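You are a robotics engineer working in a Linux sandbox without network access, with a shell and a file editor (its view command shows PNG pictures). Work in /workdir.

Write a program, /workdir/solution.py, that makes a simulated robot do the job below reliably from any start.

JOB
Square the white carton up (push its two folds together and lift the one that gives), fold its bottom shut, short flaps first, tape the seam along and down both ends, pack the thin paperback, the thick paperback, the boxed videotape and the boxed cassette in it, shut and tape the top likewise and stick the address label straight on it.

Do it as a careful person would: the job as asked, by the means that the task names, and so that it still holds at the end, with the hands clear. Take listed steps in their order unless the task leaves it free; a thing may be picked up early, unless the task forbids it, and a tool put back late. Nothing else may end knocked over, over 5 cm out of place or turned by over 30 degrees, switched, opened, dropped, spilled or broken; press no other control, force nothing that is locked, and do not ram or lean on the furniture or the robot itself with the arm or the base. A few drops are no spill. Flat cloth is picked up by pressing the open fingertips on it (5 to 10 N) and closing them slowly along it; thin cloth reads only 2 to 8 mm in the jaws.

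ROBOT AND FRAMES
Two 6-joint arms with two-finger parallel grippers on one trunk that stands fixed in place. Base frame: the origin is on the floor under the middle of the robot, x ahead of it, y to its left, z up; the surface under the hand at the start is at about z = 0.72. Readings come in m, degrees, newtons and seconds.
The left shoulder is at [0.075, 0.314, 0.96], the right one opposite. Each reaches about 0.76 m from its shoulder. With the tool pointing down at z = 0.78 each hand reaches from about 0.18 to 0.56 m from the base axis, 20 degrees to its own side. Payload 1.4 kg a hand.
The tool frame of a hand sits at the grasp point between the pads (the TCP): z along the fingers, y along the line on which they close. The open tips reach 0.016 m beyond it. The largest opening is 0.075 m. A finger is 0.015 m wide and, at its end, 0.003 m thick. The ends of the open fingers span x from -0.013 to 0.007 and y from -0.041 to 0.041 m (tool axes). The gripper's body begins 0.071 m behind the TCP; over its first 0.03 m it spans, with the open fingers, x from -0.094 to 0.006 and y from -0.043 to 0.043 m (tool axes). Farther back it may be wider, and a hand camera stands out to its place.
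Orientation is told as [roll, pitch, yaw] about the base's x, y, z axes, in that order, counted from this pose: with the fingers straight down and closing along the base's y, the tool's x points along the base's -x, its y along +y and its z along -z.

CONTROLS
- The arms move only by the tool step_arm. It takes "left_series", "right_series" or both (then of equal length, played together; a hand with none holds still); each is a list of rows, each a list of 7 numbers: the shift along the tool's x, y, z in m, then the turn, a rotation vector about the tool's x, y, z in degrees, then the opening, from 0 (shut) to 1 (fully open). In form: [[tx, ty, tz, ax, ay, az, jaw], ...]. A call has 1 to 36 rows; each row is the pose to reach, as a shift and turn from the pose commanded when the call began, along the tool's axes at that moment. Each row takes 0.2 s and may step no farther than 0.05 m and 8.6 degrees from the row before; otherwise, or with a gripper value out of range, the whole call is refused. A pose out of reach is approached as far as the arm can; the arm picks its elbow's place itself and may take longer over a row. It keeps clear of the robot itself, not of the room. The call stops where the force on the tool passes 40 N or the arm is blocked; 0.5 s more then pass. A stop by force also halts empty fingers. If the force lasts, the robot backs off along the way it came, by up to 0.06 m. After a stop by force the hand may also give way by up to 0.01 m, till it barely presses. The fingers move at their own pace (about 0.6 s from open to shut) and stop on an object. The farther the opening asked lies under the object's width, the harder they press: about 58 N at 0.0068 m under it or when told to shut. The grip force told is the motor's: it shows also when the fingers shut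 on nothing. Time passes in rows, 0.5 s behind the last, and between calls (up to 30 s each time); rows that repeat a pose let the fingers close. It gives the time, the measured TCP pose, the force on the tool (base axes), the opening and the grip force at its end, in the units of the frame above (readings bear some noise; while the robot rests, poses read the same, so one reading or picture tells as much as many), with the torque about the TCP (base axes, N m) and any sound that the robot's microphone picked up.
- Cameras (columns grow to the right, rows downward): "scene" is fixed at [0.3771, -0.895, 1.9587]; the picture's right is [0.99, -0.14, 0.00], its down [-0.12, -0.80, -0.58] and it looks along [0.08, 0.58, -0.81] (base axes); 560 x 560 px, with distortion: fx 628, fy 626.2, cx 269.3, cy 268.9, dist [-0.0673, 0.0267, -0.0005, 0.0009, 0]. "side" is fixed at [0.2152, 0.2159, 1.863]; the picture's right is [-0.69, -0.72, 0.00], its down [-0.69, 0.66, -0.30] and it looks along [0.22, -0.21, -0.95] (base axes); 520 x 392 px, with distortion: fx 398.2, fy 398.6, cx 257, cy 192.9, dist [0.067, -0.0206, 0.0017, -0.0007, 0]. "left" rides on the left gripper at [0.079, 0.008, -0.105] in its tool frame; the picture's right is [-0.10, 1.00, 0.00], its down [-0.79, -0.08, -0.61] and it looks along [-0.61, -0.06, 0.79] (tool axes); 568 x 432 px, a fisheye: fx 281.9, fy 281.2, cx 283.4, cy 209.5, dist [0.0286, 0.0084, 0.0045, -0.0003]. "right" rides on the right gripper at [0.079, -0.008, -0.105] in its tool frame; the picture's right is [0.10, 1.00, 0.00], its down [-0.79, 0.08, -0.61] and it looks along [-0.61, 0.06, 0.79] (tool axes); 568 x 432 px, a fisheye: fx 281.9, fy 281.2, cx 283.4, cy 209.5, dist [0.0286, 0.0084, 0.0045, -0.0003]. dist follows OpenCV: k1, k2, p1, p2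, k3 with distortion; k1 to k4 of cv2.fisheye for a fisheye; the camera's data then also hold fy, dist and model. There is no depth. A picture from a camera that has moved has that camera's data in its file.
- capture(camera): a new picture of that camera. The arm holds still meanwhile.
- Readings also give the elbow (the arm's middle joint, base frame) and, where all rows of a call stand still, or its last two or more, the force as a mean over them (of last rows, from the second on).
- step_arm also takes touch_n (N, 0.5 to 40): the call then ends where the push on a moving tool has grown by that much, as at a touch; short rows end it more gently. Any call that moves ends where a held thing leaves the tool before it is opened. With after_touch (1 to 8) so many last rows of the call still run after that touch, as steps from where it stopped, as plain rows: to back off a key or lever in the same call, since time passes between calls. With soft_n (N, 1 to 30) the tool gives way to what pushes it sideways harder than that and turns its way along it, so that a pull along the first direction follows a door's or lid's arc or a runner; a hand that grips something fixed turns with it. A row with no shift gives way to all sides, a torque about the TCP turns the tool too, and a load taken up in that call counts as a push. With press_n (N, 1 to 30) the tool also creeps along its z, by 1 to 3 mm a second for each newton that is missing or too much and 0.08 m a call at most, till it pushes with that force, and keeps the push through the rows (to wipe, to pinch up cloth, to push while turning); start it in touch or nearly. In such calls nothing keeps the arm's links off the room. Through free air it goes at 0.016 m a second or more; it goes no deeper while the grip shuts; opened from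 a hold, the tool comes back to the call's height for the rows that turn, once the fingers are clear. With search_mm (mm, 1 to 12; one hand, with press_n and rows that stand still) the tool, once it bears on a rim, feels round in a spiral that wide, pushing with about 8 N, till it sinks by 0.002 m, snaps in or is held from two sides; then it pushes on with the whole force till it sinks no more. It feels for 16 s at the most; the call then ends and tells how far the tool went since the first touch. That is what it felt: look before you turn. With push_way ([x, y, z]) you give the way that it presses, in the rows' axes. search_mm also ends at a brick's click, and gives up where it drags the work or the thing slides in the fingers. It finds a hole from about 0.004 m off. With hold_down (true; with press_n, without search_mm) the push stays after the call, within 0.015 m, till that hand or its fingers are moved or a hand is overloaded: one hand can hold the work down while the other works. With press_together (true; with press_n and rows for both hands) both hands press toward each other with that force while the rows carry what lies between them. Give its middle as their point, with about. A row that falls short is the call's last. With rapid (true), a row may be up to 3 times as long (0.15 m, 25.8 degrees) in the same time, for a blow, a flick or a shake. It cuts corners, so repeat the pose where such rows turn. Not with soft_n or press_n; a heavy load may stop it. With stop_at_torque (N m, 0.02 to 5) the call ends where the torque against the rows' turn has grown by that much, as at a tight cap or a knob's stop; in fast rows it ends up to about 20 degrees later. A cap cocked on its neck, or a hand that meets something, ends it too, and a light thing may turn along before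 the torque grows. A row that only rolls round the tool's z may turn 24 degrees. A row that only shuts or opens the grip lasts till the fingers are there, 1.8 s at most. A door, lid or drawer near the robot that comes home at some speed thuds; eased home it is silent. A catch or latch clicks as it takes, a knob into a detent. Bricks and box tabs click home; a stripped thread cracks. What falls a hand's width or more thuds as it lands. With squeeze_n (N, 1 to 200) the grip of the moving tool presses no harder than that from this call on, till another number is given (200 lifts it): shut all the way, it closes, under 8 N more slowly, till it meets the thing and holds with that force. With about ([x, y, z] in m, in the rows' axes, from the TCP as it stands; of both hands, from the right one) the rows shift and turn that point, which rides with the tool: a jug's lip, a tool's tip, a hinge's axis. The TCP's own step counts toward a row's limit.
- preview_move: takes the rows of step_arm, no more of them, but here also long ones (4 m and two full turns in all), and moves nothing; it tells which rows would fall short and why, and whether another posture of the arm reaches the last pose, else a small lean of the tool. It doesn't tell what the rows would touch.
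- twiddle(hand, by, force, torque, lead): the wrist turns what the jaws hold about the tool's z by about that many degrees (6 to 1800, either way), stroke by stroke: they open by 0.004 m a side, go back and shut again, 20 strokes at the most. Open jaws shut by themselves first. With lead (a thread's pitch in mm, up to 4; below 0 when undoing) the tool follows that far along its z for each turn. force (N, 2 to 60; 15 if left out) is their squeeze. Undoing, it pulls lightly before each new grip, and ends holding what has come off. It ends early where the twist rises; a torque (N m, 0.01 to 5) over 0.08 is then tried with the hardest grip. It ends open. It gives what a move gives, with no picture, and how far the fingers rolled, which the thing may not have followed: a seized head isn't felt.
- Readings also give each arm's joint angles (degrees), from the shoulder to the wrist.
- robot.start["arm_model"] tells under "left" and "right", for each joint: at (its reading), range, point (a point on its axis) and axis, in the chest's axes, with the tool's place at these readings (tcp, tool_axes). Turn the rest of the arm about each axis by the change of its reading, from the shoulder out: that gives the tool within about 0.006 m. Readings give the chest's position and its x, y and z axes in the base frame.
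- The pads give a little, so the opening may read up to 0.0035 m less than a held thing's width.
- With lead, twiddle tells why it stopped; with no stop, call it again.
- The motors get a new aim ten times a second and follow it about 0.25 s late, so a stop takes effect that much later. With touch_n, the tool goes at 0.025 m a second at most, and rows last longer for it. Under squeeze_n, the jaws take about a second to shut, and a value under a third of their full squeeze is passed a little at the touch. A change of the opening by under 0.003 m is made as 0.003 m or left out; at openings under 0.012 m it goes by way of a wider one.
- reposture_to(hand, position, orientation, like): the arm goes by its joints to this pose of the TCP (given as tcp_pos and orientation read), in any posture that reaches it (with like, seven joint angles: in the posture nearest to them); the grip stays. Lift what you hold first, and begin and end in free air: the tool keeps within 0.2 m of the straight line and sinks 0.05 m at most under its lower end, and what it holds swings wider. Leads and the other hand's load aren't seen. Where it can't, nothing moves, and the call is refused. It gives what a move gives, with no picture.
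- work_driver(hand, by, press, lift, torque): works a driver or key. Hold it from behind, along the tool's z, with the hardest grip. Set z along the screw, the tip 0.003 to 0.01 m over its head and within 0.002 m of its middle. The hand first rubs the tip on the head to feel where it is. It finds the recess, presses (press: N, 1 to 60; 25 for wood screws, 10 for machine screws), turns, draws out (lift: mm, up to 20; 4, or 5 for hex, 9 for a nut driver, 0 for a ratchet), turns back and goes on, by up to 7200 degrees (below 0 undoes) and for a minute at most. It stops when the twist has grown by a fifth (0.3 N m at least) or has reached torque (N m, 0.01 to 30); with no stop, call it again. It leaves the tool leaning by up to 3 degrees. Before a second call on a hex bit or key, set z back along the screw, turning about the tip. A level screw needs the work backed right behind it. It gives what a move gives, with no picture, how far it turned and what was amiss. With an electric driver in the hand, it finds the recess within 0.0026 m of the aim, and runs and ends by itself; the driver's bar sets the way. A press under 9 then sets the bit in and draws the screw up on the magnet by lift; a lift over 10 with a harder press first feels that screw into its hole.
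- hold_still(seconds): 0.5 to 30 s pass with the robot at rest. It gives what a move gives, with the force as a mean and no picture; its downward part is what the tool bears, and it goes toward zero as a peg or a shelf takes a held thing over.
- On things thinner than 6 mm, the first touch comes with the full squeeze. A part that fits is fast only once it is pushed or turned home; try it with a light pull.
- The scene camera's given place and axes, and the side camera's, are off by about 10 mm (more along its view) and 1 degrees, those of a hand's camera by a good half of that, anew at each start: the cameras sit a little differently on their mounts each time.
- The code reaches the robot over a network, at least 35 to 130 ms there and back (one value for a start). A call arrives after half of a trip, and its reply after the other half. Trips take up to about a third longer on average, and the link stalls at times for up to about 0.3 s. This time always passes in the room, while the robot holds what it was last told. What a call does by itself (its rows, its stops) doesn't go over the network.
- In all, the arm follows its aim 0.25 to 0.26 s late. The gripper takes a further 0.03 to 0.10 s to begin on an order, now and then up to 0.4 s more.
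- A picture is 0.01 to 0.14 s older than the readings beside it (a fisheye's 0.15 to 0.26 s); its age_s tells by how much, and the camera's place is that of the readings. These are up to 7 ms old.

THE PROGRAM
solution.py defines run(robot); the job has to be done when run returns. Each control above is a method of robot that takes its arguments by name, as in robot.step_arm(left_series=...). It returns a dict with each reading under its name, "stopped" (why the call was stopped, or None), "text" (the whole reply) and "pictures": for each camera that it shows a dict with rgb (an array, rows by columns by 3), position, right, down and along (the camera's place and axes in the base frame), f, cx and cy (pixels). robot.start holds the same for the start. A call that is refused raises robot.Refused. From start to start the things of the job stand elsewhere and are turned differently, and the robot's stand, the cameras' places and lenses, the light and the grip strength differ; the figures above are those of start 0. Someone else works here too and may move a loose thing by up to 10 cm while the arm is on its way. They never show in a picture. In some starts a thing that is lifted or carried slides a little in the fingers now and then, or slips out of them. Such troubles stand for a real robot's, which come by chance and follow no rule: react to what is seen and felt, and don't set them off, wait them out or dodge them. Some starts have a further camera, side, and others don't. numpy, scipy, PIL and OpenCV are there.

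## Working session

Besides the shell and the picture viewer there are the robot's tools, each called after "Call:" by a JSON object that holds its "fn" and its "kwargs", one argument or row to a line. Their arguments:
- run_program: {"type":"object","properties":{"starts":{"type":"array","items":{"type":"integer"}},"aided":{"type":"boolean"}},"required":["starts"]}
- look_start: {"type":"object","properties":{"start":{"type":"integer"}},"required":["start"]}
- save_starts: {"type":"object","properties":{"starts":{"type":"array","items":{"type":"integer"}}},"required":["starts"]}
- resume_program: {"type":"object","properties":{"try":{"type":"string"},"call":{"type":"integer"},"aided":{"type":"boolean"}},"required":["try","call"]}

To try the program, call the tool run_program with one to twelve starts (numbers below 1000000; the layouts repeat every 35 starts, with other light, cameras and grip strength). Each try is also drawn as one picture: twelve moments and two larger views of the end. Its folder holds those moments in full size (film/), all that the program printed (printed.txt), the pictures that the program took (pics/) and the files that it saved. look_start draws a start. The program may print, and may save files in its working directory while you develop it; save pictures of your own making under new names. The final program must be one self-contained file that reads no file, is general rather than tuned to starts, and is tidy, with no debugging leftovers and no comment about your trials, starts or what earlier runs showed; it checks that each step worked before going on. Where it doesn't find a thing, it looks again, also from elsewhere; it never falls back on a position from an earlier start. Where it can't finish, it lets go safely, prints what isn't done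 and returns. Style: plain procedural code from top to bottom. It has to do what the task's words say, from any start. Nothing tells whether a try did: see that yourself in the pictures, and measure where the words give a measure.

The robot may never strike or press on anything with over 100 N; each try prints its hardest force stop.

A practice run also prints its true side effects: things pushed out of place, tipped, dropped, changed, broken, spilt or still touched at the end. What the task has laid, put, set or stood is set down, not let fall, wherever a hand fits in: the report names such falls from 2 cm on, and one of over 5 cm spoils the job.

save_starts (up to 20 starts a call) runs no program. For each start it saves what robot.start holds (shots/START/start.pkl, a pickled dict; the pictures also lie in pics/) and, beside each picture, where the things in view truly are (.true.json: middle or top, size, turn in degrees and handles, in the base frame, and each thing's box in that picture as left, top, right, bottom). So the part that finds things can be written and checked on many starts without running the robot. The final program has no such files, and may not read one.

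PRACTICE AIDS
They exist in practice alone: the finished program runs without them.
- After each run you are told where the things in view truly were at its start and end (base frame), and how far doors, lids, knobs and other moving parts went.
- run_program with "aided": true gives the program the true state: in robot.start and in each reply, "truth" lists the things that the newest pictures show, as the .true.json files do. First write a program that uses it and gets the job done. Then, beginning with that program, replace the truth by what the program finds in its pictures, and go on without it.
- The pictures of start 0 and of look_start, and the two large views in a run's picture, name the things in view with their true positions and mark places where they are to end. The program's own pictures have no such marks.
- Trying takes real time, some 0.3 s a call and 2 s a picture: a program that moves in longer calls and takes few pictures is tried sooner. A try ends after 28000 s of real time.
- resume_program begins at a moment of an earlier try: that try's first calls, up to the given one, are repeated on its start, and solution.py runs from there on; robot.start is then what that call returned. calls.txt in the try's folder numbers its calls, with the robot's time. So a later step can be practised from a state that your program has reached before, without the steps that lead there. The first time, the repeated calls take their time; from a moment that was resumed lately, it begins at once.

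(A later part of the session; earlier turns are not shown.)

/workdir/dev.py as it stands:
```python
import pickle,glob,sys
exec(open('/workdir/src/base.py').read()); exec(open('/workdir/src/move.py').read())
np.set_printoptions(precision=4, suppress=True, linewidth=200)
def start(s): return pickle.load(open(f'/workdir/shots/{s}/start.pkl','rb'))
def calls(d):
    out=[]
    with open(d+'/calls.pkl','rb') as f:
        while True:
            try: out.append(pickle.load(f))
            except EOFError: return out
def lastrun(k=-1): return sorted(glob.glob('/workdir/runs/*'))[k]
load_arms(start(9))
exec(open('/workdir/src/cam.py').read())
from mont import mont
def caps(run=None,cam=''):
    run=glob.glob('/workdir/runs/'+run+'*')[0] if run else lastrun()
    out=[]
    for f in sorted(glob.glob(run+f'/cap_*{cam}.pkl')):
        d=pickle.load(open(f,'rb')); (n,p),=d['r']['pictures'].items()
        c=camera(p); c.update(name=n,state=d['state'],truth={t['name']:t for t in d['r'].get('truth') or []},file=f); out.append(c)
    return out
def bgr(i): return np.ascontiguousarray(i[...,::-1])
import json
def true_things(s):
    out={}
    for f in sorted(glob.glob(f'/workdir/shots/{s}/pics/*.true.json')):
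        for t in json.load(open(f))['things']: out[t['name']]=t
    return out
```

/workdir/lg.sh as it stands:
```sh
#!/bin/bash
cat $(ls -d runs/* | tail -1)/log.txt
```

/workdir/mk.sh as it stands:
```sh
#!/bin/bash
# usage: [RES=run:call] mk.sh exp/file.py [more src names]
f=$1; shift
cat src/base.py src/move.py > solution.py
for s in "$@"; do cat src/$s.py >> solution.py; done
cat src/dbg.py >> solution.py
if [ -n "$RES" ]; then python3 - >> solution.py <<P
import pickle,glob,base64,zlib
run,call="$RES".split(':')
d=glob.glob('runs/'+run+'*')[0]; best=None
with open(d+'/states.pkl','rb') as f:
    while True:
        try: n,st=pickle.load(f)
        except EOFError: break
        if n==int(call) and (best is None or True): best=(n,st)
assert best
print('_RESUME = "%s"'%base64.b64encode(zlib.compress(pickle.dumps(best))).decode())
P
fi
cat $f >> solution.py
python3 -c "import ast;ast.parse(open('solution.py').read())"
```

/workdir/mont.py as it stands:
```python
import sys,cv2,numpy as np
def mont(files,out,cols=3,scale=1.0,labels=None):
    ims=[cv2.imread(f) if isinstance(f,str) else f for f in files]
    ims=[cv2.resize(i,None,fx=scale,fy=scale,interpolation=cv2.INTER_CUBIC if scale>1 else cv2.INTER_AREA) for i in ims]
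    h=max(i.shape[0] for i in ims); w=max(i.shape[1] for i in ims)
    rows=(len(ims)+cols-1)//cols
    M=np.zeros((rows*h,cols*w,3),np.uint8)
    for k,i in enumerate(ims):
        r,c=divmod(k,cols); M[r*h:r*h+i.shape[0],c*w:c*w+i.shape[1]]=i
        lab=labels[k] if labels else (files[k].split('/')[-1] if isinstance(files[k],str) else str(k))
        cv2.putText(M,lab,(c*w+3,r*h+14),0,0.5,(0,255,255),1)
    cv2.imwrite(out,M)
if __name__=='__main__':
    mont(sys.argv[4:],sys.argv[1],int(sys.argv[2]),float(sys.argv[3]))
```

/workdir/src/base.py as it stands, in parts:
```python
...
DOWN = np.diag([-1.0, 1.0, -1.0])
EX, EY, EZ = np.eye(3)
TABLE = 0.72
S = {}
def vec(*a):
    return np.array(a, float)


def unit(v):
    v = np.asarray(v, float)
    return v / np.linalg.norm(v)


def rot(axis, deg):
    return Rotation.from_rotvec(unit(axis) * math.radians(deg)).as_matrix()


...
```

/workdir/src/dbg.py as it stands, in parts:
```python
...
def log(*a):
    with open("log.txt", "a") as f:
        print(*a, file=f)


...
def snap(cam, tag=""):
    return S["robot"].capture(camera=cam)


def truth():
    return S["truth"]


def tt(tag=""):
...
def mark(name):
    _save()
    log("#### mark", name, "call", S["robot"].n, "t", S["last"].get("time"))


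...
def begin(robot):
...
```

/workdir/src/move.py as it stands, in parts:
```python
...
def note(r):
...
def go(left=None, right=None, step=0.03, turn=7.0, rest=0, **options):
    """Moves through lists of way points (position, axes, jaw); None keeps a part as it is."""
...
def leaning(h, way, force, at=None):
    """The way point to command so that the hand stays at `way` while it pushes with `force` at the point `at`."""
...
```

```bash
cd /workdir && ./lg.sh | cut -c1-150
```

```text
20 3.5 22 8.5 [5.9 9.  2.2 0.8] 1 0 (7, 2.0, 0, 360) (10, 2.0, 0, 322)
20 3.5 22 7 [ 6.4 10.3  2.7  3.1] 7 -5 (7, 2.0, 0, 351) (10, 2.0, 1, 338)
20 3.5 22 10 [ 6.   8.2  2.4 -1.3] 3 -2 (7, 2.0, 0, 356) (10, 2.0, 1, 334)
20 3.5 22 5.5 [ 6.2  4.7  2.4 -0.8] 15 -14 (7, 2.0, 0, 355) (18, 2.0, 2, 348)
20 1.5 22 8.5 [ 5.4  7.3  3.8 -1.2] 0 0 (7, 2.0, 0, 361) (26, 2.0, 0, 253)
20 5.5 22 8.5 [17.1  6.7 12.  -1.7] 4 0 (7, 2.0, 0, 348) (7, 2.0, 0, 348)
   !! call 55 step_arm stopped in row 3 (left hand): the force on the tool passed its limit at 40 N (the readings are from after the stop); the comman
30 3.5 30 8.5 [23.1  6.9 20.2 -1.1] 3 0 (7, 2.0, 0, 358) (7, 2.0, 0, 358)
   !! call 56 step_arm stopped in row 4 (left hand): the force on the tool passed its limit at 48 N (the readings are from after the stop); the comman
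30 3.5 30 7 [ 0.7  4.9 -2.4 -2.2] 0 0 (7, 2.0, 0, 380) (14, 2.0, 0, 336)
30 2.2 30 7 [-0.6  5.1 -2.9 -2. ] 1 0 (7, 2.0, 0, 380) (14, 2.0, 1, 338)
16 3.5 16 8.5 [ 1.1  7.4 -2.2 -0.8] 0 -1 (7, 2.0, 0, 375) (18, 2.0, 0, 306)
16 3.5 16 7 [ 0.6  7.2 -2.7  0.2] 1 -1 (7, 2.0, 0, 376) (18, 2.0, 0, 306)
20 3.5 22 8.5 [ 1.2  9.  -2.2  0.9] 1 -1 (7, 2.0, 0, 379) (18, 2.0, 0, 312)
20 3.5 22 7 [ 1.1  8.1 -2.4  1.2] 0 0 (7, 2.0, 0, 377) (18, 2.0, 0, 311)
20 3.5 8 0 [ 0.9  0.1 -2.6 -0.5] 30 -22 (7, 2.0, 0, 373) (30, 2.1, 2, 354)
20 3.5 0 0 [ 1.1 -0.  -2.4 -0. ] 29 -24 (7, 2.0, 0, 371) (30, 2.1, 2, 354)
```

```bash
cd /workdir && cat > exp/e2.py <<'P'


def end(p, R, jaw, side):
    """way point with the outer corner of one finger end at p"""
    return (np.asarray(p) - R @ vec(0.001, side * (jaw * 0.0375 + 0.0023), 0.016), R, jaw)


def corner(h, side):
    return S[h]["p"] + S[h]["R"] @ vec(0.001, side * (0.0023 + S[h]["width"] / 2), 0.016)


def run(robot):
    robot = begin(robot)
    wall = lambda: truth()["white carton left wall"]["now"]
    for tl, tr in ((18, 10), (14, 10), (22, 10), (18, 5), (22, 5), (18, 14), (26, 8), (30, 8), (36, 8), (10, 10), (22, 0), (18, 10), (22, 10)):
        t = truth()["white carton"]
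        c = vec(*t["centre"]); c[2] = TABLE
        yaw = rot(EZ, t["yaw"] + 90)
        v = yaw @ EY
        RL, RR = yaw @ rot(EX, -tl) @ DOWN, yaw @ rot(EX, tr) @ DOWN
        L, Rr = c + 0.114 * v, c - 0.266 * v
        fl = lambda d: end(L + d, RL, 0, 1)
        fr = lambda d: end(Rr + d, RR, 0, -1)
        back = v * np.clip(0.05 - c[1], -0.03, 0.03)
        go(left=[fl(v * 0.015 + 0.03 * EZ), fl(v * 0.015 + 0.001 * EZ), fl(back + 0.001 * EZ)], right=[fr(-v * 0.015 + 0.03 * EZ), fr(-v * 0.015 + 0.002 * EZ + np.minimum(back, 0)), fr(back + 0.002 * EZ)], step=0.012)
        L, Rr = L + back, Rr + back
        out = []
        for push, lift in ((8, 0), (10, 0.012), (15, 0.012), (20, 0.012), (24, 0.012), (28, 0.012), (31, 0.012), (34, 0.012), (37, 0.012)):
            r = go(left=leaning("left", fl(EZ * lift), -v * push), right=leaning("right", fr(EZ * lift), v * push), step=0.012, turn=4)
            if not lift:
                z0 = [corner("left", 1)[2], corner("right", -1)[2]]
            gap = (corner("left", -1) - corner("right", 1)) @ v
            out.append((push, wall(), round((truth()["white carton"]["centre"][2] - 0.722) * 1000), round(gap * 1000), round(S["left"]["force"] @ v), round(S["right"]["force"] @ v)))
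            if r["stopped"] or wall() > 3.5 or gap < 0.335:
                break
        log(tl, tr, np.round((np.array(z0) - TABLE) * 1000, 1), out[1:2], out[-2:])
        go(left=leaning("left", fl(0.003 * EZ), -v * 2), right=leaning("right", fr(0.003 * EZ), v * 2), step=0.012, turn=4)
        go(left=[fl(v * 0.012 + 0.002 * EZ), fl(v * 0.015 + 0.03 * EZ)], right=[fr(-v * 0.012 + 0.002 * EZ), fr(-v * 0.015 + 0.03 * EZ)], step=0.015)
        if wall() > 2.3:
            log("rest", wall())
            break
P
RES=012:3 ./mk.sh exp/e2.py
```

```text
(no output)
```

Call:
{"fn": "resume_program", "kwargs": {
  "try": "012_start9",
  "call": 3,
  "aided": true
}}

```text
start 9: the program ran to its end; ended at 141 s after 107 calls; force stops 0; side effects: none; picture: runs/025_start9/film.png
truly, at the start (base frame, m): white carton middle [0.495, 0.045, 0.722], turned -90.0 degrees; thin paperback middle [0.639, 0.417, 0.782], turned -132.0 degrees; white carton inside top [0.437, 0.045, 0.798], turned -90.0 degrees; thick paperback middle [0.601, 0.375, 0.783], turned -132.0 degrees; boxed videotape middle [0.561, 0.331, 0.78], turned -132.0 degrees; boxed cassette middle [0.525, 0.292, 0.763], turned -132.0 degrees; address label middle [0.445, -0.448, 0.803], turned -90.0 degrees; white carton back bottom flap middle [0.393, -0.105, 0.731], turned to 0.0 degrees (shut 90.0, open 0.0); white carton front bottom flap middle [0.393, 0.045, 0.722], turned to 0.0 degrees (shut 90.0, open 0.0); white carton left bottom flap middle [0.397, 0.08, 0.728], turned to 0.0 degrees (shut 90.0, open 0.0); white carton back wall middle [0.494, -0.105, 0.731], turned to 178.0 degrees (shut 90.0, open 0.0); white carton left wall middle [0.495, 0.08, 0.728], turned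 to 2.0 degrees (shut 90.0, open 0.0); white carton back top flap middle [0.596, -0.105, 0.731], turned to 0.0 degrees (shut 90.0, open 0.0); white carton front top flap middle [0.596, 0.045, 0.722], turned to 0.0 degrees (shut 90.0, open 0.0); white carton left top flap middle [0.592, 0.08, 0.728], turned to 0.0 degrees (shut 90.0, open 0.0); blue tape gun middle [0.508, -0.306, 0.757], turned 2.0 degrees
truly, at the end (base frame, m): white carton middle [0.426, 0.059, 0.722], turned -89.0 degrees; thin paperback middle [0.639, 0.417, 0.782], turned -132.0 degrees; white carton inside top [0.369, 0.058, 0.798], turned -89.0 degrees; thick paperback middle [0.601, 0.375, 0.783], turned -132.0 degrees; boxed videotape middle [0.561, 0.331, 0.78], turned -132.0 degrees; boxed cassette middle [0.525, 0.292, 0.763], turned -132.0 degrees; address label middle [0.445, -0.448, 0.803], turned -90.0 degrees; white carton right wall middle [0.429, -0.126, 0.724], turned to 2.0 degrees (shut 90.0, open 0.0); white carton left wall middle [0.426, 0.094, 0.728], turned to 2.0 degrees (shut 90.0, open 0.0); white carton back wall middle [0.428, -0.091, 0.731], turned to 178.0 degrees (shut 90.0, open 0.0); blue tape gun middle [0.508, -0.306, 0.757], turned 2.0 degrees; white carton right bottom flap middle [0.331, -0.127, 0.724], turned to 0.2 degrees (shut 90.0, open 0.0); white carton left bottom flap middle [0.328, 0.093, 0.728], turned to -0.0 degrees (shut 90.0, open 0.0); white carton left top flap middle [0.523, 0.096, 0.728], turned to 0.0 degrees (shut 90.0, open 0.0); white carton back top flap middle [0.53, -0.089, 0.731], turned to 0.0 degrees (shut 90.0, open 0.0); white carton back bottom flap middle [0.327, -0.092, 0.731], turned to 0.0 degrees (shut 90.0, open 0.0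)
truly, parts that move: white carton back bottom flap turns from 90 (shut) to 0 (open) degrees: 0 at the start, 0 to 0 on the way, 0 at the end; white carton front bottom flap turns from 90 (shut) to 0 (open) degrees: 0 at the start, 0 to 0.4 on the way, 0.3 at the end; white carton left bottom flap turns from 90 (shut) to 0 (open) degrees: 0 at the start, 0 to 0 on the way, -0 at the end; white carton back wall turns from 90 (shut) to 0 (open) degrees: 178 at the start, 172.2 to 178 on the way, 178 at the end; white carton left wall turns from 90 (shut) to 0 (open) degrees: 2 at the start, 2 to 7.8 on the way, 2 at the end; white carton back top flap turns from 90 (shut) to 0 (open) degrees: 0 at the start, 0 to 0 on the way, 0 at the end; white carton front top flap turns from 90 (shut) to 0 (open) degrees: 0 at the start, 0 to 0.4 on the way, 0.3 at the end; white carton left top flap turns from 90 (shut) to 0 (open) degrees: 0 at the start, 0 to 0 on the way, 0 at the end
```

```bash
cd /workdir && ./lg.sh | cut -c1-150
```

```text
18 10 [3.  3.3] [(10, 2.0, 6, 359, 8, -9)] [(24, 2.0, 7, 352, 20, -21), (28, 6.5, 4, 349, 23, -24)]
14 10 [3.7 3.1] [(10, 2.0, 6, 359, 9, -8)] [(31, 2.6, 8, 347, 27, -29), (34, 7.7, 4, 345, 30, -32)]
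   !! call 33 step_arm stopped in row 1 (right hand): the arm was blocked (hand on something outside); the commanded pose is now the measured one
22 10 [2.9 3.3] [(10, 2.0, 5, 360, 7, -9)] [(34, 2.0, 8, 346, 31, -31), (37, 2.0, 8, 361, 2, -4)]
18 5 [9.5 5.4] [] [(8, 2.0, 0, 328, 0, 0)]
22 5 [3.  4.8] [(10, 2.0, 5, 359, 9, -11)] [(28, 2.0, 9, 350, 26, -29), (31, 7.7, 5, 346, 32, -32)]
18 14 [6.1 3.3] [(10, 2.0, 0, 305, 0, -1)] [(8, 2.0, 0, 357, 10, -11), (10, 2.0, 0, 305, 0, -1)]
26 8 [3.1 3.4] [(10, 2.0, 7, 359, 10, -11)] [(24, 2.1, 9, 351, 24, -24), (28, 7.8, 5, 348, 28, -28)]
30 8 [3.1 3.4] [(10, 2.0, 7, 359, 10, -11)] [(20, 2.0, 10, 353, 18, -22), (24, 7.7, 5, 351, 24, -24)]
   !! call 80 step_arm stopped in row 1 (right hand): the arm was blocked (hand on something outside); the commanded pose is now the measured one
36 8 [4.6 4.2] [(10, 2.0, 5, 359, 12, -10)] [(31, 2.0, 7, 347, 31, -31), (34, 2.0, 6, 360, 5, -4)]
10 10 [5.  3.8] [(10, 2.0, 0, 305, 0, 0)] [(8, 2.0, 0, 359, 8, -9), (10, 2.0, 0, 305, 0, 0)]
   !! call 96 step_arm stopped in row 1 (right hand): the arm was blocked (hand on something outside); the commanded pose is now the measured one
22 0 [4.3 4.6] [(10, 2.0, 7, 360, 11, -12)] [(31, 2.0, 7, 348, 30, -31), (34, 2.0, 7, 363, 3, -4)]
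18 10 [9.8 3.6] [] [(8, 2.0, 0, 330, -1, 0)]
22 10 [3.8 3.5] [(10, 2.0, 6, 358, 11, -10)] [(20, 2.0, 8, 353, 19, -20), (24, 6.8, 4, 350, 22, -22)]
```

```bash
cd /workdir && python3 - <<'P'
s=open('exp/e2.py').read()
s=s.replace('((18, 10), (14, 10), (22, 10), (18, 5), (22, 5), (18, 14), (26, 8), (30, 8), (36, 8), (10, 10), (22, 0), (18, 10), (22, 10))','((18, 10), (24, 8), (30, 8), (18, 6), (14, 10)) * 3')
s=s.replace('''        out = []
''','''        out = []
        go(left=leaning("left", fl(0), -v * 1 - 5 * EZ), right=leaning("right", fr(0), v * 1 - 3 * EZ), step=0.012, turn=4)
''')
s=s.replace('((8, 0), (10, 0.012), (15, 0.012), (20, 0.012), (24, 0.012), (28, 0.012), (31, 0.012), (34, 0.012), (37, 0.012))','((10, 0), (14, 0.012), (20, 0.012), (24, 0.012), (28, 0.012), (33, 0.012))')
s=s.replace('''r = go(left=leaning("left", fl(EZ * lift), -v * push), right=leaning("right", fr(EZ * lift), v * push), step=0.012, turn=4)''','''r = go(left=leaning("left", fl(EZ * lift), -v * push - (0 if lift else 5) * EZ), right=leaning("right", fr(EZ * lift), v * push - (0 if lift else 3) * EZ), step=0.02, turn=5)''')
open('exp/e2.py','w').write(s)
P
RES=012:3 ./mk.sh exp/e2.py
```

```text
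(no output)
```

Call:
{"fn": "resume_program", "kwargs": {
  "try": "012_start9",
  "call": 3,
  "aided": true
}}

```text
start 9: the program ran to its end; ended at 184 s after 150 calls; force stops 0; side effects: none; picture: runs/026_start9/film.png
truly, at the start (base frame, m): white carton middle [0.495, 0.045, 0.722], turned -90.0 degrees; thin paperback middle [0.639, 0.417, 0.782], turned -132.0 degrees; white carton inside top [0.437, 0.045, 0.798], turned -90.0 degrees; thick paperback middle [0.601, 0.375, 0.783], turned -132.0 degrees; boxed videotape middle [0.561, 0.331, 0.78], turned -132.0 degrees; boxed cassette middle [0.525, 0.292, 0.763], turned -132.0 degrees; address label middle [0.445, -0.448, 0.803], turned -90.0 degrees; white carton back bottom flap middle [0.393, -0.105, 0.731], turned to 0.0 degrees (shut 90.0, open 0.0); white carton front bottom flap middle [0.393, 0.045, 0.722], turned to 0.0 degrees (shut 90.0, open 0.0); white carton left bottom flap middle [0.397, 0.08, 0.728], turned to 0.0 degrees (shut 90.0, open 0.0); white carton back wall middle [0.494, -0.105, 0.731], turned to 178.0 degrees (shut 90.0, open 0.0); white carton left wall middle [0.495, 0.08, 0.728], turned to 2.0 degrees (shut 90.0, open 0.0); white carton back top flap middle [0.596, -0.105, 0.731], turned to 0.0 degrees (shut 90.0, open 0.0); white carton front top flap middle [0.596, 0.045, 0.722], turned to 0.0 degrees (shut 90.0, open 0.0); white carton left top flap middle [0.592, 0.08, 0.728], turned to 0.0 degrees (shut 90.0, open 0.0); blue tape gun middle [0.508, -0.306, 0.757], turned 2.0 degrees
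truly, at the end (base frame, m): white carton middle [0.414, 0.045, 0.722], turned -91.0 degrees; thin paperback middle [0.639, 0.417, 0.782], turned -132.0 degrees; white carton inside top [0.357, 0.045, 0.798], turned -91.0 degrees; thick paperback middle [0.601, 0.375, 0.783], turned -132.0 degrees; boxed videotape middle [0.561, 0.331, 0.78], turned -132.0 degrees; boxed cassette middle [0.525, 0.292, 0.763], turned -132.0 degrees; address label middle [0.445, -0.448, 0.803], turned -90.0 degrees; white carton right wall middle [0.412, -0.141, 0.724], turned to 2.0 degrees (shut 90.0, open 0.0); white carton left wall middle [0.415, 0.08, 0.728], turned to 2.0 degrees (shut 90.0, open 0.0); white carton back wall middle [0.412, -0.105, 0.731], turned to 178.0 degrees (shut 90.0, open 0.0); white carton right bottom flap middle [0.314, -0.139, 0.724], turned to 0.1 degrees (shut 90.0, open 0.0); blue tape gun middle [0.508, -0.306, 0.757], turned 2.0 degrees; white carton left top flap middle [0.512, 0.079, 0.728], turned to -0.0 degrees (shut 90.0, open 0.0); white carton left bottom flap middle [0.317, 0.081, 0.728], turned to 0.1 degrees (shut 90.0, open 0.0); white carton back top flap middle [0.514, -0.107, 0.731], turned to 0.1 degrees (shut 90.0, open 0.0); white carton back bottom flap middle [0.311, -0.104, 0.731], turned to 0.2 degrees (shut 90.0, open 0.0)
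truly, parts that move: white carton back bottom flap turns from 90 (shut) to 0 (open) degrees: 0 at the start, 0 to 0.2 on the way, 0.2 at the end; white carton front bottom flap turns from 90 (shut) to 0 (open) degrees: 0 at the start, 0 to 0.2 on the way, 0.2 at the end; white carton left bottom flap turns from 90 (shut) to 0 (open) degrees: 0 at the start, 0 to 0.1 on the way, 0.1 at the end; white carton back wall turns from 90 (shut) to 0 (open) degrees: 178 at the start, 171.3 to 178 on the way, 178 at the end; white carton left wall turns from 90 (shut) to 0 (open) degrees: 2 at the start, 2 to 8.7 on the way, 2 at the end; white carton back top flap turns from 90 (shut) to 0 (open) degrees: 0 at the start, 0 to 0.1 on the way, 0.1 at the end; white carton front top flap turns from 90 (shut) to 0 (open) degrees: 0 at the start, 0 to 0.6 on the way, 0.4 at the end; white carton left top flap turns from 90 (shut) to 0 (open) degrees: 0 at the start, -0.1 to 0 on the way, -0 at the end
```

```bash
cd /workdir && ./lg.sh | cut -c1-150
```

```text
18 10 [-0.4  0.5] [(14, 2.0, 8, 357, 11, -12)] [(28, 2.0, 10, 349, 24, -26), (33, 2.0, 11, 346, 31, -32)]
24 8 [-0.   0.4] [(14, 2.0, 8, 358, 12, -11)] [(28, 2.0, 10, 350, 25, -25), (33, 2.0, 10, 347, 31, -31)]
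30 8 [-0.5  0.2] [(14, 2.0, 8, 358, 11, -12)] [(28, 2.0, 10, 351, 25, -25), (33, 2.0, 11, 348, 29, -31)]
18 6 [-0.4  0.6] [(14, 2.0, 9, 358, 13, -11)] [(28, 2.0, 11, 350, 26, -25), (33, 2.0, 11, 347, 32, -29)]
14 10 [0.  0.1] [(14, 2.0, 10, 357, 12, -12)] [(28, 2.0, 12, 349, 26, -26), (33, 2.0, 12, 346, 30, -31)]
18 10 [-0.3  1.3] [(14, 2.0, 9, 357, 11, -11)] [(28, 2.0, 11, 350, 23, -24), (33, 2.0, 11, 347, 29, -29)]
24 8 [-0.3  0.6] [(14, 2.0, 9, 358, 12, -11)] [(28, 2.0, 11, 350, 25, -24), (33, 2.0, 11, 348, 30, -29)]
30 8 [-0.3  0.6] [(14, 2.0, 9, 359, 12, -12)] [(28, 2.0, 11, 351, 27, -25), (33, 2.0, 11, 348, 31, -31)]
18 6 [-0.1  1. ] [(14, 2.0, 9, 358, 12, -12)] [(28, 2.0, 11, 350, 25, -26), (33, 8.7, 5, 347, 30, -29)]
14 10 [0.  0.5] [(14, 2.0, 9, 357, 11, -12)] [(28, 2.0, 13, 349, 26, -24), (33, 2.0, 12, 346, 30, -30)]
18 10 [0.1 0.4] [(14, 2.0, 9, 358, 10, -11)] [(28, 2.0, 11, 349, 24, -26), (33, 2.0, 11, 347, 31, -29)]
24 8 [-0.  0.] [(14, 2.0, 9, 358, 10, -12)] [(28, 2.0, 11, 351, 23, -24), (33, 2.0, 12, 347, 30, -31)]
30 8 [-0.2  0.3] [(14, 2.0, 9, 359, 12, -12)] [(28, 2.0, 11, 351, 26, -25), (33, 2.0, 11, 348, 29, -29)]
18 6 [1.5 1.4] [(14, 2.0, 7, 357, 12, -13)] [(28, 2.0, 11, 350, 26, -27), (33, 2.0, 10, 348, 30, -31)]
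14 10 [0.  0.7] [(14, 2.0, 9, 357, 12, -12)] [(28, 2.0, 11, 350, 23, -25), (33, 2.0, 11, 347, 28, -28)]
```

```bash
cd /workdir && cat > exp/e2.py <<'P'


def end(p, R, jaw, side):
    """way point with the outer corner of one finger end at p"""
    return (np.asarray(p) - R @ vec(0.001, side * (jaw * 0.0375 + 0.0023), 0.016), R, jaw)


def corner(h, side):
    return S[h]["p"] + S[h]["R"] @ vec(0.001, side * (0.0023 + S[h]["width"] / 2), 0.016)


def run(robot):
    robot = begin(robot)
    wall = lambda: truth()["white carton left wall"]["now"]
    for tl, zl, tr, zr in ((20, 2, 22, 7.5), (20, 2, 22, 6), (20, 2, 22, 9), (20, 2, 16, 7.5), (20, 2, 30, 7.5), (20, 0, 22, 7.5), (20, 1, 22, 7.5), (20, 2, 16, 6), (20, 2, 12, 6), (20, 2, 12, 7.5), (20, 2, 22, 7.5), (20, 2, 22, 6), (20, 2, 22, 9), (20, 2, 16, 9)):
        t = truth()["white carton"]
        c = vec(*t["centre"]); c[2] = TABLE
        yaw = rot(EZ, t["yaw"] + 90)
        v = yaw @ EY
        RL, RR = yaw @ rot(EX, -tl) @ DOWN, yaw @ rot(EX, tr) @ DOWN
        wr = max(0, zr / 1000 / math.sin(math.radians(tr)) - 0.0046)
        if c[1] < 0.05:
            go(left=end(c + 0.16 * v + 0.04 * EZ, RL, 0, 1), right=[end(c - 0.275 * v + 0.03 * EZ, DOWN, 0, -1), end(c - 0.275 * v + 0.002 * EZ, DOWN, 0, -1), end(c - 0.22 * v + 0.002 * EZ, DOWN, 0, -1), end(c - 0.235 * v + 0.03 * EZ, DOWN, 0, -1)], step=0.015, rest=2)
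            t = truth()["white carton"]
            c = vec(*t["centre"]); c[2] = TABLE
        L = c + 0.114 * v
        Rr = c - (0.268 + (wr + 0.0046) * math.cos(math.radians(tr))) * v
        fl = lambda d: end(L + d, RL, 0, 1)
        fr = lambda d: end(Rr + d, RR, wr / 0.075, -1)
        go(left=[fl(v * 0.012 + 0.03 * EZ), fl(v * 0.012 + zl / 1000 * EZ)], right=[fr(0.03 * EZ), leaning("right", fr(0), -3 * EZ)], step=0.012, rest=2)
        Rr = corner("right", -1); Rr[2] = TABLE
        L = corner("right", 1) + 0.372 * v; L[2] = TABLE + zl / 1000
        go(left=[fl(0)], step=0.008, rest=1)
        out = []
        for push, lift in ((10, 0), (14, 0.012), (18, 0.012), (22, 0.012), (26, 0.012), (31, 0.012)):
            r = go(left=leaning("left", fl(EZ * lift * 0.8), -v * push), right=leaning("right", fr(EZ * lift), v * (push - (0 if lift else 3)) - (0 if lift else 3) * EZ, corner("right", 1)), step=0.02, turn=5)
            if not lift:
                z0 = [corner("left", 1)[2], corner("right", 1)[2]]
            gap = (corner("left", -1) - corner("right", 1)) @ v
            out.append((push, wall(), round((truth()["white carton"]["centre"][2] - 0.722) * 1000), round(gap * 1000), round(S["left"]["force"] @ v), round(S["right"]["force"] @ v)))
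            if r["stopped"] or wall() > 3.5 or gap < 0.335:
                break
        log(tl, zl, tr, zr, np.round((np.array(z0) - TABLE) * 1000, 1), out[0], out[-2:])
        go(left=leaning("left", fl(0.003 * EZ), -v * 2), right=leaning("right", fr(0.003 * EZ), v * 2), step=0.012, turn=4)
        go(left=[fl(v * 0.012 + 0.002 * EZ), fl(v * 0.015 + 0.03 * EZ)], right=[fr(-v * 0.012 + 0.002 * EZ), fr(-v * 0.015 + 0.03 * EZ)], step=0.015)
        if wall() > 2.3:
            log("rest", wall())
            break
P
RES=012:3 ./mk.sh exp/e2.py
```

```text
(no output)
```

Call:
{"fn": "resume_program", "kwargs": {
  "try": "012_start9",
  "call": 3,
  "aided": true
}}

```text
start 9: the program ran to its end; ended at 152 s after 100 calls; force stops 0; side effects: none; picture: runs/027_start9/film.png
truly, at the start (base frame, m): white carton middle [0.495, 0.045, 0.722], turned -90.0 degrees; thin paperback middle [0.639, 0.417, 0.782], turned -132.0 degrees; white carton inside top [0.437, 0.045, 0.798], turned -90.0 degrees; thick paperback middle [0.601, 0.375, 0.783], turned -132.0 degrees; boxed videotape middle [0.561, 0.331, 0.78], turned -132.0 degrees; boxed cassette middle [0.525, 0.292, 0.763], turned -132.0 degrees; address label middle [0.445, -0.448, 0.803], turned -90.0 degrees; white carton back bottom flap middle [0.393, -0.105, 0.731], turned to 0.0 degrees (shut 90.0, open 0.0); white carton front bottom flap middle [0.393, 0.045, 0.722], turned to 0.0 degrees (shut 90.0, open 0.0); white carton left bottom flap middle [0.397, 0.08, 0.728], turned to 0.0 degrees (shut 90.0, open 0.0); white carton back wall middle [0.494, -0.105, 0.731], turned to 178.0 degrees (shut 90.0, open 0.0); white carton left wall middle [0.495, 0.08, 0.728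], turned to 2.0 degrees (shut 90.0, open 0.0); white carton back top flap middle [0.596, -0.105, 0.731], turned to 0.0 degrees (shut 90.0, open 0.0); white carton front top flap middle [0.596, 0.045, 0.722], turned to 0.0 degrees (shut 90.0, open 0.0); white carton left top flap middle [0.592, 0.08, 0.728], turned to 0.0 degrees (shut 90.0, open 0.0); blue tape gun middle [0.508, -0.306, 0.757], turned 2.0 degrees
truly, at the end (base frame, m): white carton middle [0.419, 0.062, 0.722], turned -83.0 degrees; thin paperback middle [0.639, 0.417, 0.782], turned -132.0 degrees; white carton inside top [0.362, 0.055, 0.798], turned -83.0 degrees; thick paperback middle [0.601, 0.375, 0.783], turned -132.0 degrees; boxed videotape middle [0.561, 0.331, 0.78], turned -132.0 degrees; boxed cassette middle [0.525, 0.292, 0.763], turned -132.0 degrees; address label middle [0.445, -0.448, 0.803], turned -90.0 degrees; white carton right wall middle [0.44, -0.122, 0.724], turned to 2.0 degrees (shut 90.0, open 0.0); white carton left wall middle [0.414, 0.097, 0.728], turned to 2.0 degrees (shut 90.0, open 0.0); white carton back wall middle [0.436, -0.087, 0.731], turned to 178.0 degrees (shut 90.0, open 0.0); white carton right bottom flap middle [0.343, -0.133, 0.725], turned to 0.3 degrees (shut 90.0, open 0.0); white carton right top flap middle [0.537, -0.11, 0.724], turned to 0.1 degrees (shut 90.0, open 0.0); blue tape gun middle [0.517, -0.321, 0.757], turned 2.0 degrees; white carton left top flap middle [0.511, 0.108, 0.728], turned to 0.0 degrees (shut 90.0, open 0.0); white carton left bottom flap middle [0.318, 0.085, 0.728], turned to 0.0 degrees (shut 90.0, open 0.0); white carton back bottom flap middle [0.335, -0.099, 0.731], turned to 0.1 degrees (shut 90.0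, open 0.0)
truly, parts that move: white carton back bottom flap turns from 90 (shut) to 0 (open) degrees: 0 at the start, 0 to 0.1 on the way, 0.1 at the end; white carton front bottom flap turns from 90 (shut) to 0 (open) degrees: 0 at the start, 0 to 0.4 on the way, 0.4 at the end; white carton left bottom flap turns from 90 (shut) to 0 (open) degrees: 0 at the start, 0 to 0 on the way, 0 at the end; white carton back wall turns from 90 (shut) to 0 (open) degrees: 178 at the start, 172.3 to 178 on the way, 178 at the end; white carton left wall turns from 90 (shut) to 0 (open) degrees: 2 at the start, 2 to 7.7 on the way, 2 at the end; white carton back top flap turns from 90 (shut) to 0 (open) degrees: 0 at the start, 0 to 0.1 on the way, 0.1 at the end; white carton front top flap turns from 90 (shut) to 0 (open) degrees: 0 at the start, 0 to 0.3 on the way, 0.2 at the end; white carton left top flap turns from 90 (shut) to 0 (open) degrees: 0 at the start, 0 to 0 on the way, 0 at the end
```

```bash
cd /workdir && ./lg.sh | cut -c1-150
```

```text
20 2 22 7.5 [3.7 6.8] (10, 2.0, 0, 361, 7, -4) [(22, 2.8, 7, 354, 17, -19), (26, 7.7, 3, 351, 20, -20)]
20 2 22 6 [4.2 6.7] (10, 2.0, 0, 361, 9, -5) [(18, 2.0, 8, 355, 14, -16), (22, 7.5, 4, 353, 19, -18)]
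20 2 22 9 [11.3 14.7] (10, 2.0, 0, 332, 0, -1) [(10, 2.0, 0, 332, 0, -1)]
20 2 16 7.5 [10.9 11.9] (10, 2.0, 0, 335, 0, 0) [(10, 2.0, 0, 335, 0, 0)]
20 2 30 7.5 [5.8 5.9] (10, 2.0, 0, 359, 8, -5) [(10, 2.0, 0, 359, 8, -5), (14, 2.0, 8, 307, 0, 0)]
20 0 22 7.5 [2.5 8.8] (10, 2.0, 0, 360, 9, -6) [(10, 2.0, 0, 360, 9, -6), (14, 2.0, 0, 298, -2, 0)]
20 1 22 7.5 [2.8 8. ] (10, 2.0, 0, 360, 9, -6) [(18, 2.0, 8, 355, 16, -17), (22, 7.2, 4, 353, 17, -18)]
20 2 16 6 [4.8 6.1] (10, 2.0, 0, 361, 9, -5) [(18, 2.0, 7, 355, 14, -13), (22, 5.3, 5, 353, 18, -18)]
20 2 12 6 [3.7 5.4] (10, 2.0, 0, 362, 10, -5) [(18, 2.0, 8, 357, 15, -16), (22, 5.6, 5, 354, 18, -18)]
20 2 12 7.5 [7.  8.9] (10, 2.0, 0, 357, 7, -6) [(10, 2.0, 0, 357, 7, -6), (14, 2.0, 0, 295, 0, 0)]
20 2 22 7.5 [12.2 10.2] (10, 2.0, 0, 337, 1, -1) [(10, 2.0, 0, 337, 1, -1), (14, 2.0, 0, 298, 0, 0)]
20 2 22 6 [4.4 5.9] (10, 2.0, 0, 361, 10, -6) [(14, 2.0, 7, 357, 12, -11), (18, 5.0, 5, 354, 14, -15)]
20 2 22 9 [ 8.8 12.5] (10, 2.0, 3, 343, 4, -3) [(18, 2.0, 11, 336, 13, -13), (22, 3.2, 10, 334, 13, -16)]
20 2 16 9 [4.8 8.2] (10, 2.0, 1, 362, 7, -6) [(10, 2.0, 1, 362, 7, -6), (14, 2.0, 0, 300, 0, 0)]
```

```bash
cd /workdir && cat > exp/e5.py <<'P'


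def end(p, R, jaw, side):
    """way point with the outer corner of one finger end at p"""
    return (np.asarray(p) - R @ vec(0.001, side * (jaw * 0.0375 + 0.0023), 0.016), R, jaw)


def corner(h, side):
    return S[h]["p"] + S[h]["R"] @ vec(0.001, side * (0.0023 + S[h]["width"] / 2), 0.016)


def sind(a): return math.sin(math.radians(a))
def cosd(a): return math.cos(math.radians(a))


def run(robot):
    robot = begin(robot)
    t = truth()["white carton"]
    c = vec(*t["centre"]); c[2] = TABLE
    yaw = rot(EZ, t["yaw"] + 90)
    v = yaw @ EY
    tl, zl, tr, zr = 20, 0.001, 22, 0.006
    RL, RR = (lambda a: yaw @ rot(EX, -a) @ DOWN), (lambda a: yaw @ rot(EX, a) @ DOWN)
    wr = zr / sind(tr) - 0.0046
    jr = wr / 0.075
    L = c + 0.114 * v + zl * EZ
    Rr = c - (0.268 + (wr + 0.0046) * cosd(tr)) * v
    go(left=[end(L + v * 0.012 + 0.03 * EZ, RL(tl), 0, 1), end(L + v * 0.012, RL(tl), 0, 1)], right=[end(Rr + 0.03 * EZ, RR(tr), jr, -1), leaning("right", end(Rr, RR(tr), jr, -1), -3 * EZ)], step=0.012, rest=2)
    C = corner("right", 1)
    A = C + 0.368 * v; A[2] = TABLE + zl + 0.0046 * sind(tl)
    go(left=end(A, RL(tl), 0, -1), step=0.008, rest=1)
    def pose(th, push, lift=0.0, a=tl, b=tr):
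        shift = 0.14 * (1 - cosd(min(th, 90)))
        pa = A - v * shift + EZ * lift
        pc = C - v * shift + v * 0.15 * (1 - cosd(th)) + EZ * (0.15 * (sind(th) - sind(2)) + lift)
        return pa, pc, unit(pa - pc) * push, a, b
    def both(*poses, **kw):
        return go(left=[leaning("left", end(pa, RL(a), 0, -1), -f) for pa, pc, f, a, b in poses], right=[leaning("right", end(pc, RR(b), jr, 1), f, pc) for pa, pc, f, a, b in poses], **kw)
    go(left=leaning("left", end(A, RL(tl), 0, -1), -v * 10), right=leaning("right", end(C, RR(tr), jr, 1), v * 7 - 3 * EZ, C), step=0.02, turn=5)
    def st(tag):
        tt(tag); log("    gap", round(np.linalg.norm(corner("left", -1) - corner("right", 1)), 3), corner("left", -1), corner("right", 1), S["left"]["force"], S["right"]["force"])
    st("bite")
    both(pose(2, 14, 0.011), pose(2, 20, 0.011), pose(2, 24, 0.011), pose(2, 28, 0.011), pose(2, 28, 0.011), pose(8, 26, 0.005), pose(15, 20, 0.002), pose(25, 14, 0.002), pose(40, 10, 0.002, 24), step=0.02, turn=5)
    st("40"); mark("open40"); snap("scene")
    both(*[pose(th, 8, 0.002, a) for th, a in ((50, 26), (60, 28), (70, 30), (80, 32), (92, 34))], step=0.02, turn=5)
    st("92"); snap("scene")
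    pa, pc, f, a, b = pose(92, 0)
    go(left=end(pa, RL(34), 0, -1), right=leaning("right", end(pc, RR(tr), jr, 1), 4 * v - 10 * EZ, pc), step=0.01)
    st("press")
    go(left=[end(pa + 0.03 * v + 0.02 * EZ, RL(30), 0, -1), end(pa + 0.07 * v + 0.2 * EZ, RL(20), 0, -1)])
    st("alone"); snap("scene")
    for ths in ((100, 110, 120), (130, 140, 150), (160, 170, 176)):
        go(right=[leaning("right", end(pose(th, 0)[1], RR(tr - (th - 90) * 0.2), jr, 1), 4 * v * sind(th) - 10 * EZ, pose(th, 0)[1]) for th in ths], step=0.02)
        st(ths[-1]); snap("scene")
    robot.hold_still(seconds=1.0)
    st("held")
    go(right=[end(pose(th, 0)[1], RR(10), jr, 1) for th in range(170, 65, -10)], step=0.02)
    st("back")
    go(right=(S["right"]["aim"][0] + vec(0, -0.03, 0.05), None))
    st("free"); snap("scene"); mark("square")
    note(robot.hold_still(seconds=10))
    st("later")
P
RES=012:3 ./mk.sh exp/e5.py
```

```text
(no output)
```

Call:
{"fn": "resume_program", "kwargs": {
  "try": "012_start9",
  "call": 3,
  "aided": true
}}

```text
start 9: the program ran to its end; ended at 47 s after 21 calls; force stops 3, the hardest at 57 N; side effects: post carton back is still touched; picture: runs/028_start9/film.png
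truly, at the start (base frame, m): white carton middle [0.495, 0.045, 0.722], turned -90.0 degrees; thin paperback middle [0.639, 0.417, 0.782], turned -132.0 degrees; white carton inside top [0.437, 0.045, 0.798], turned -90.0 degrees; thick paperback middle [0.601, 0.375, 0.783], turned -132.0 degrees; boxed videotape middle [0.561, 0.331, 0.78], turned -132.0 degrees; boxed cassette middle [0.525, 0.292, 0.763], turned -132.0 degrees; address label middle [0.445, -0.448, 0.803], turned -90.0 degrees; white carton back bottom flap middle [0.393, -0.105, 0.731], turned to 0.0 degrees (shut 90.0, open 0.0); white carton front bottom flap middle [0.393, 0.045, 0.722], turned to 0.0 degrees (shut 90.0, open 0.0); white carton left bottom flap middle [0.397, 0.08, 0.728], turned to 0.0 degrees (shut 90.0, open 0.0); white carton back wall middle [0.494, -0.105, 0.731], turned to 178.0 degrees (shut 90.0, open 0.0); white carton left wall middle [0.495, 0.08, 0.728], turned to 2.0 degrees (shut 90.0, open 0.0); white carton back top flap middle [0.596, -0.105, 0.731], turned to 0.0 degrees (shut 90.0, open 0.0); white carton front top flap middle [0.596, 0.045, 0.722], turned to 0.0 degrees (shut 90.0, open 0.0); white carton left top flap middle [0.592, 0.08, 0.728], turned to 0.0 degrees (shut 90.0, open 0.0); blue tape gun middle [0.508, -0.306, 0.757], turned 2.0 degrees
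truly, at the end (base frame, m): white carton middle [0.423, -0.043, 0.722], turned -90.0 degrees; thin paperback middle [0.639, 0.417, 0.782], turned -132.0 degrees; white carton inside top [0.366, -0.043, 0.798], turned -90.0 degrees; thick paperback middle [0.601, 0.375, 0.783], turned -132.0 degrees; boxed videotape middle [0.561, 0.331, 0.78], turned -132.0 degrees; boxed cassette middle [0.525, 0.292, 0.763], turned -132.0 degrees; address label middle [0.445, -0.448, 0.803], turned -90.0 degrees; white carton right wall middle [0.423, -0.134, 0.796], turned to 105.9 degrees (shut 90.0, open 0.0); white carton back wall middle [0.423, -0.002, 0.87], turned to 74.1 degrees (shut 90.0, open 0.0); white carton right bottom flap middle [0.325, -0.134, 0.796], turned to 0.0 degrees (shut 90.0, open 0.0); white carton back bottom flap middle [0.322, -0.001, 0.87], turned to 0.0 degrees (shut 90.0, open 0.0); white carton left wall middle [0.424, 0.089, 0.795], turned to 105.9 degrees (shut 90.0, open 0.0); white carton right top flap middle [0.52, -0.135, 0.796], turned to 0.0 degrees (shut 90.0, open 0.0); white carton back top flap middle [0.525, -0.002, 0.87], turned to 0.0 degrees (shut 90.0, open 0.0); white carton left bottom flap middle [0.326, 0.09, 0.795], turned to -0.0 degrees (shut 90.0, open 0.0); white carton left top flap middle [0.521, 0.089, 0.795], turned to -0.0 degrees (shut 90.0, open 0.0)
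truly, parts that move: white carton back bottom flap turns from 90 (shut) to 0 (open) degrees: 0 at the start, 0 to 0 on the way, 0 at the end; white carton front bottom flap turns from 90 (shut) to 0 (open) degrees: 0 at the start, 0 to 0.2 on the way, 0.2 at the end; white carton left bottom flap turns from 90 (shut) to 0 (open) degrees: 0 at the start, 0 to 0 on the way, -0 at the end; white carton back wall turns from 90 (shut) to 0 (open) degrees: 178 at the start, 45 to 178 on the way, 74.1 at the end; white carton left wall turns from 90 (shut) to 0 (open) degrees: 2 at the start, 2 to 135 on the way, 105.9 at the end; white carton back top flap turns from 90 (shut) to 0 (open) degrees: 0 at the start, 0 to 0 on the way, 0 at the end; white carton front top flap turns from 90 (shut) to 0 (open) degrees: 0 at the start, 0 to 0.1 on the way, 0.1 at the end; white carton left top flap turns from 90 (shut) to 0 (open) degrees: 0 at the start, 0 to 0 on the way, -0 at the end
```

```bash
cd /workdir && ./lg.sh | cut -c1-170; python3 - <<'P'
exec(open('/workdir/dev.py').read())
mont([bgr(c['rgb'])[130:480,130:480] for c in caps(None,'scene')],'v/a.png',4,1.0,[str(i) for i in range(9)])
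P
```

```text
   T bite t=16.0: C[0.421, 0.069, 0.722] yaw -88.0 tilt 0; bb=0 bf=0.1 bl=0 tb=0 tf=0 tl=0 wb=178 wl=2
    gap 0.362 [0.4173 0.1731 0.7244] [ 0.425  -0.1886  0.7241] [0.8 8.1 1. ] [ 0.9 -4.7  4.5]
   T 40 t=19.0: C[0.423, 0.039, 0.724] yaw -88.0 tilt 1; bb=0 bf=0.1 bl=0 tb=0 tf=0.1 tl=0 wb=141 wl=39
    gap 0.34 [0.4179 0.1429 0.7278] [ 0.4274 -0.1853  0.8142] [-2.4  8.5  0.5] [ 1.5 -7.   0.4]
#### mark open40 call 7 t 19.0
   T 92 t=21.4: C[0.426, -0.079, 0.728] yaw -89.0 tilt 3; bb=0 bf=0.1 bl=0 tb=0 tf=0.1 tl=0 wb=79.2 wl=100.8
    gap 0.237 [0.4213 0.0265 0.7345] [ 0.4246 -0.1663  0.8723] [-5.3  4.1  1.3] [-5.8 -2.5  0.2]
   T press t=22.7: C[0.426, -0.079, 0.722] yaw -88.0 tilt 0; bb=0 bf=0.2 bl=0 tb=0 tf=0.1 tl=0 wb=82.4 wl=97.6
    gap 0.25 [0.4212 0.035  0.7249] [ 0.4261 -0.1691  0.8691] [-5.   0.7  2. ] [-5.  -1.9  6.1]
   T alone t=25.1: C[0.426, -0.079, 0.722] yaw -88.0 tilt 0; bb=0 bf=0.2 bl=0 tb=0 tf=0.1 tl=0 wb=82.4 wl=97.6
    gap 0.277 [0.4239 0.1031 0.9197] [ 0.4261 -0.1692  0.8691] [ 0.1 -0.9 -2.2] [-4.6 -0.7  6.1]
   T 120 t=26.9: C[0.426, -0.079, 0.722] yaw -88.0 tilt 0; bb=0 bf=0.2 bl=0 tb=0 tf=0.1 tl=0 wb=54.7 wl=125.3
    gap 0.223 [0.4196 0.1053 0.9205] [ 0.4234 -0.1041  0.8452] [-1.8  0.3 -2. ] [-5.6 -2.3  2.3]
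   !! call 16 step_arm stopped in row 6 (right hand): the force on the tool passed its limit at 52 N (the readings are from after the stop); the commanded pose is now the
   T 150 t=29.6: C[0.426, -0.058, 0.722] yaw -88.0 tilt 0; bb=0 bf=0.2 bl=0 tb=0 tf=0.1 tl=0 wb=45 wl=135
    gap 0.194 [0.4196 0.1051 0.9204] [ 0.4151 -0.0651  0.8283] [-0.5 -0.1 -0.4] [-5.2 -4.6  7.2]
   !! call 18 step_arm stopped in row 4 (right hand): the force on the tool passed its limit at 57 N (the readings are from after the stop); the commanded pose is now the
   T 176 t=31.5: C[0.426, -0.058, 0.722] yaw -88.0 tilt 0; bb=0 bf=0.2 bl=0 tb=0 tf=0.1 tl=0 wb=45 wl=135
    gap 0.194 [0.4196 0.1049 0.9204] [ 0.4111 -0.0652  0.8287] [0.3 0.4 0.1] [-2.4 -3.5  7.8]
   T held t=31.5: C[0.426, -0.058, 0.722] yaw -88.0 tilt 0; bb=0 bf=0.2 bl=0 tb=0 tf=0.1 tl=0 wb=45 wl=135
    gap 0.194 [0.4196 0.1049 0.9204] [ 0.4111 -0.0652  0.8287] [0.3 0.4 0.1] [-2.4 -3.5  7.8]
   !! call 21 step_arm stopped in row 4 (right hand): the force on the tool passed its limit at 53 N (the readings are from after the stop); the commanded pose is now the
   T back t=34.9: C[0.426, -0.058, 0.722] yaw -88.0 tilt 0; bb=0 bf=0.2 bl=-0 tb=0 tf=0.1 tl=-0 wb=45 wl=135
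    gap 0.194 [0.4195 0.1048 0.9205] [ 0.4057 -0.0652  0.8288] [ 1.4 -0.2  0.1] [-2.1 -4.8  8.4]
   T free t=35.9: C[0.423, -0.043, 0.722] yaw -90.0 tilt 0; bb=0 bf=0.2 bl=-0 tb=0 tf=0.1 tl=-0 wb=71.8 wl=108.2
    gap 0.204 [0.4195 0.1049 0.9205] [ 0.406  -0.0931  0.8729] [ 2.  -0.4  0.4] [ 1.5  0.2 -1.2]
#### mark square call 23 t 35.9
   T later t=46.5: C[0.423, -0.043, 0.722] yaw -90.0 tilt 0; bb=0 bf=0.2 bl=-0 br=0 tb=0 tf=0.1 tl=-0 wb=74.1 wl=105.9
    gap 0.206 [0.4195 0.1049 0.9205] [ 0.4028 -0.095   0.875 ] [ 1.  -0.1  0. ] [ 1.9  0.9 -0.6]
```

View /workdir/v/a.png

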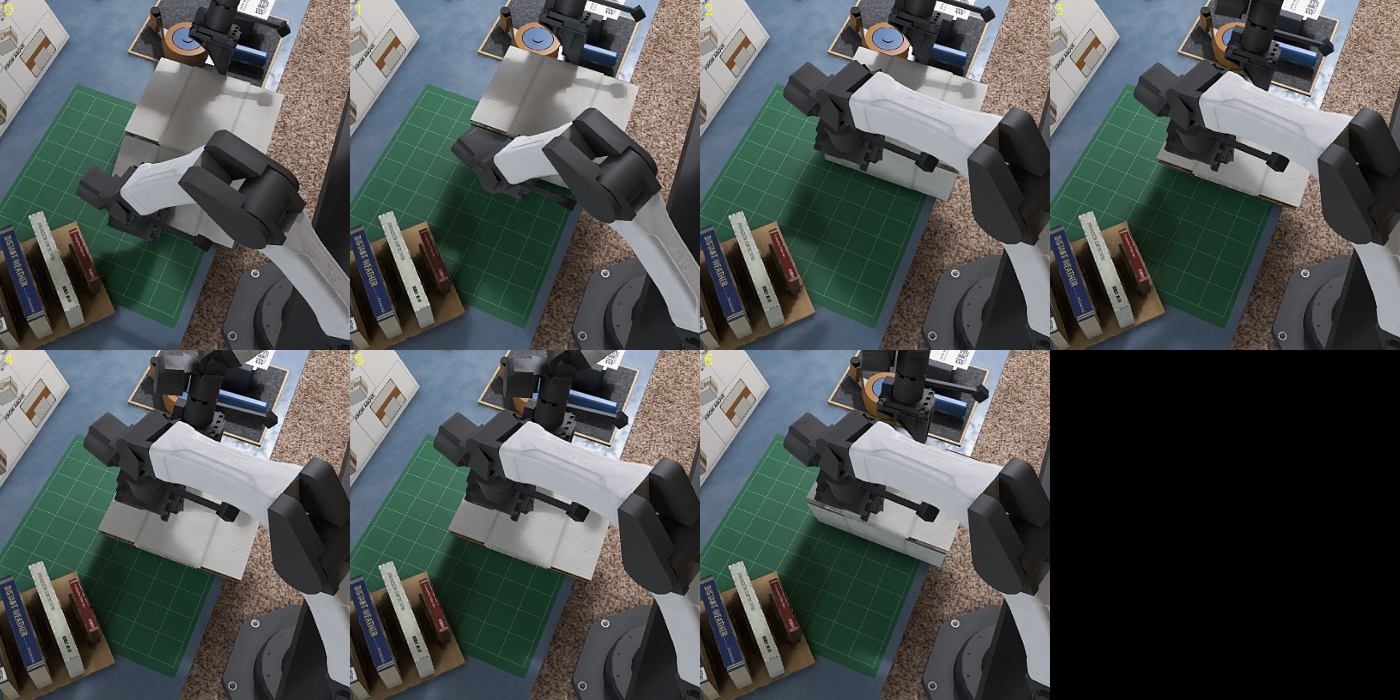

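```bash
cd /workdir && cat > exp/e6.py <<'P'


def run(robot):
    robot = begin(robot)
    go(left=(vec(0.3, 0.3, 1.0), DOWN), right=(S["right"]["aim"][0] + vec(0, -0.03, 0.06), None))
    go(right=(vec(0.3, -0.25, 1.0), DOWN))
    tt("free"); snap("scene"); mark("clear")
    for k in range(3):
        note(robot.hold_still(seconds=15)); snap("scene")
        tt("later")
P
RES=028:23 ./mk.sh exp/e6.py
```

```text
(no output)
```

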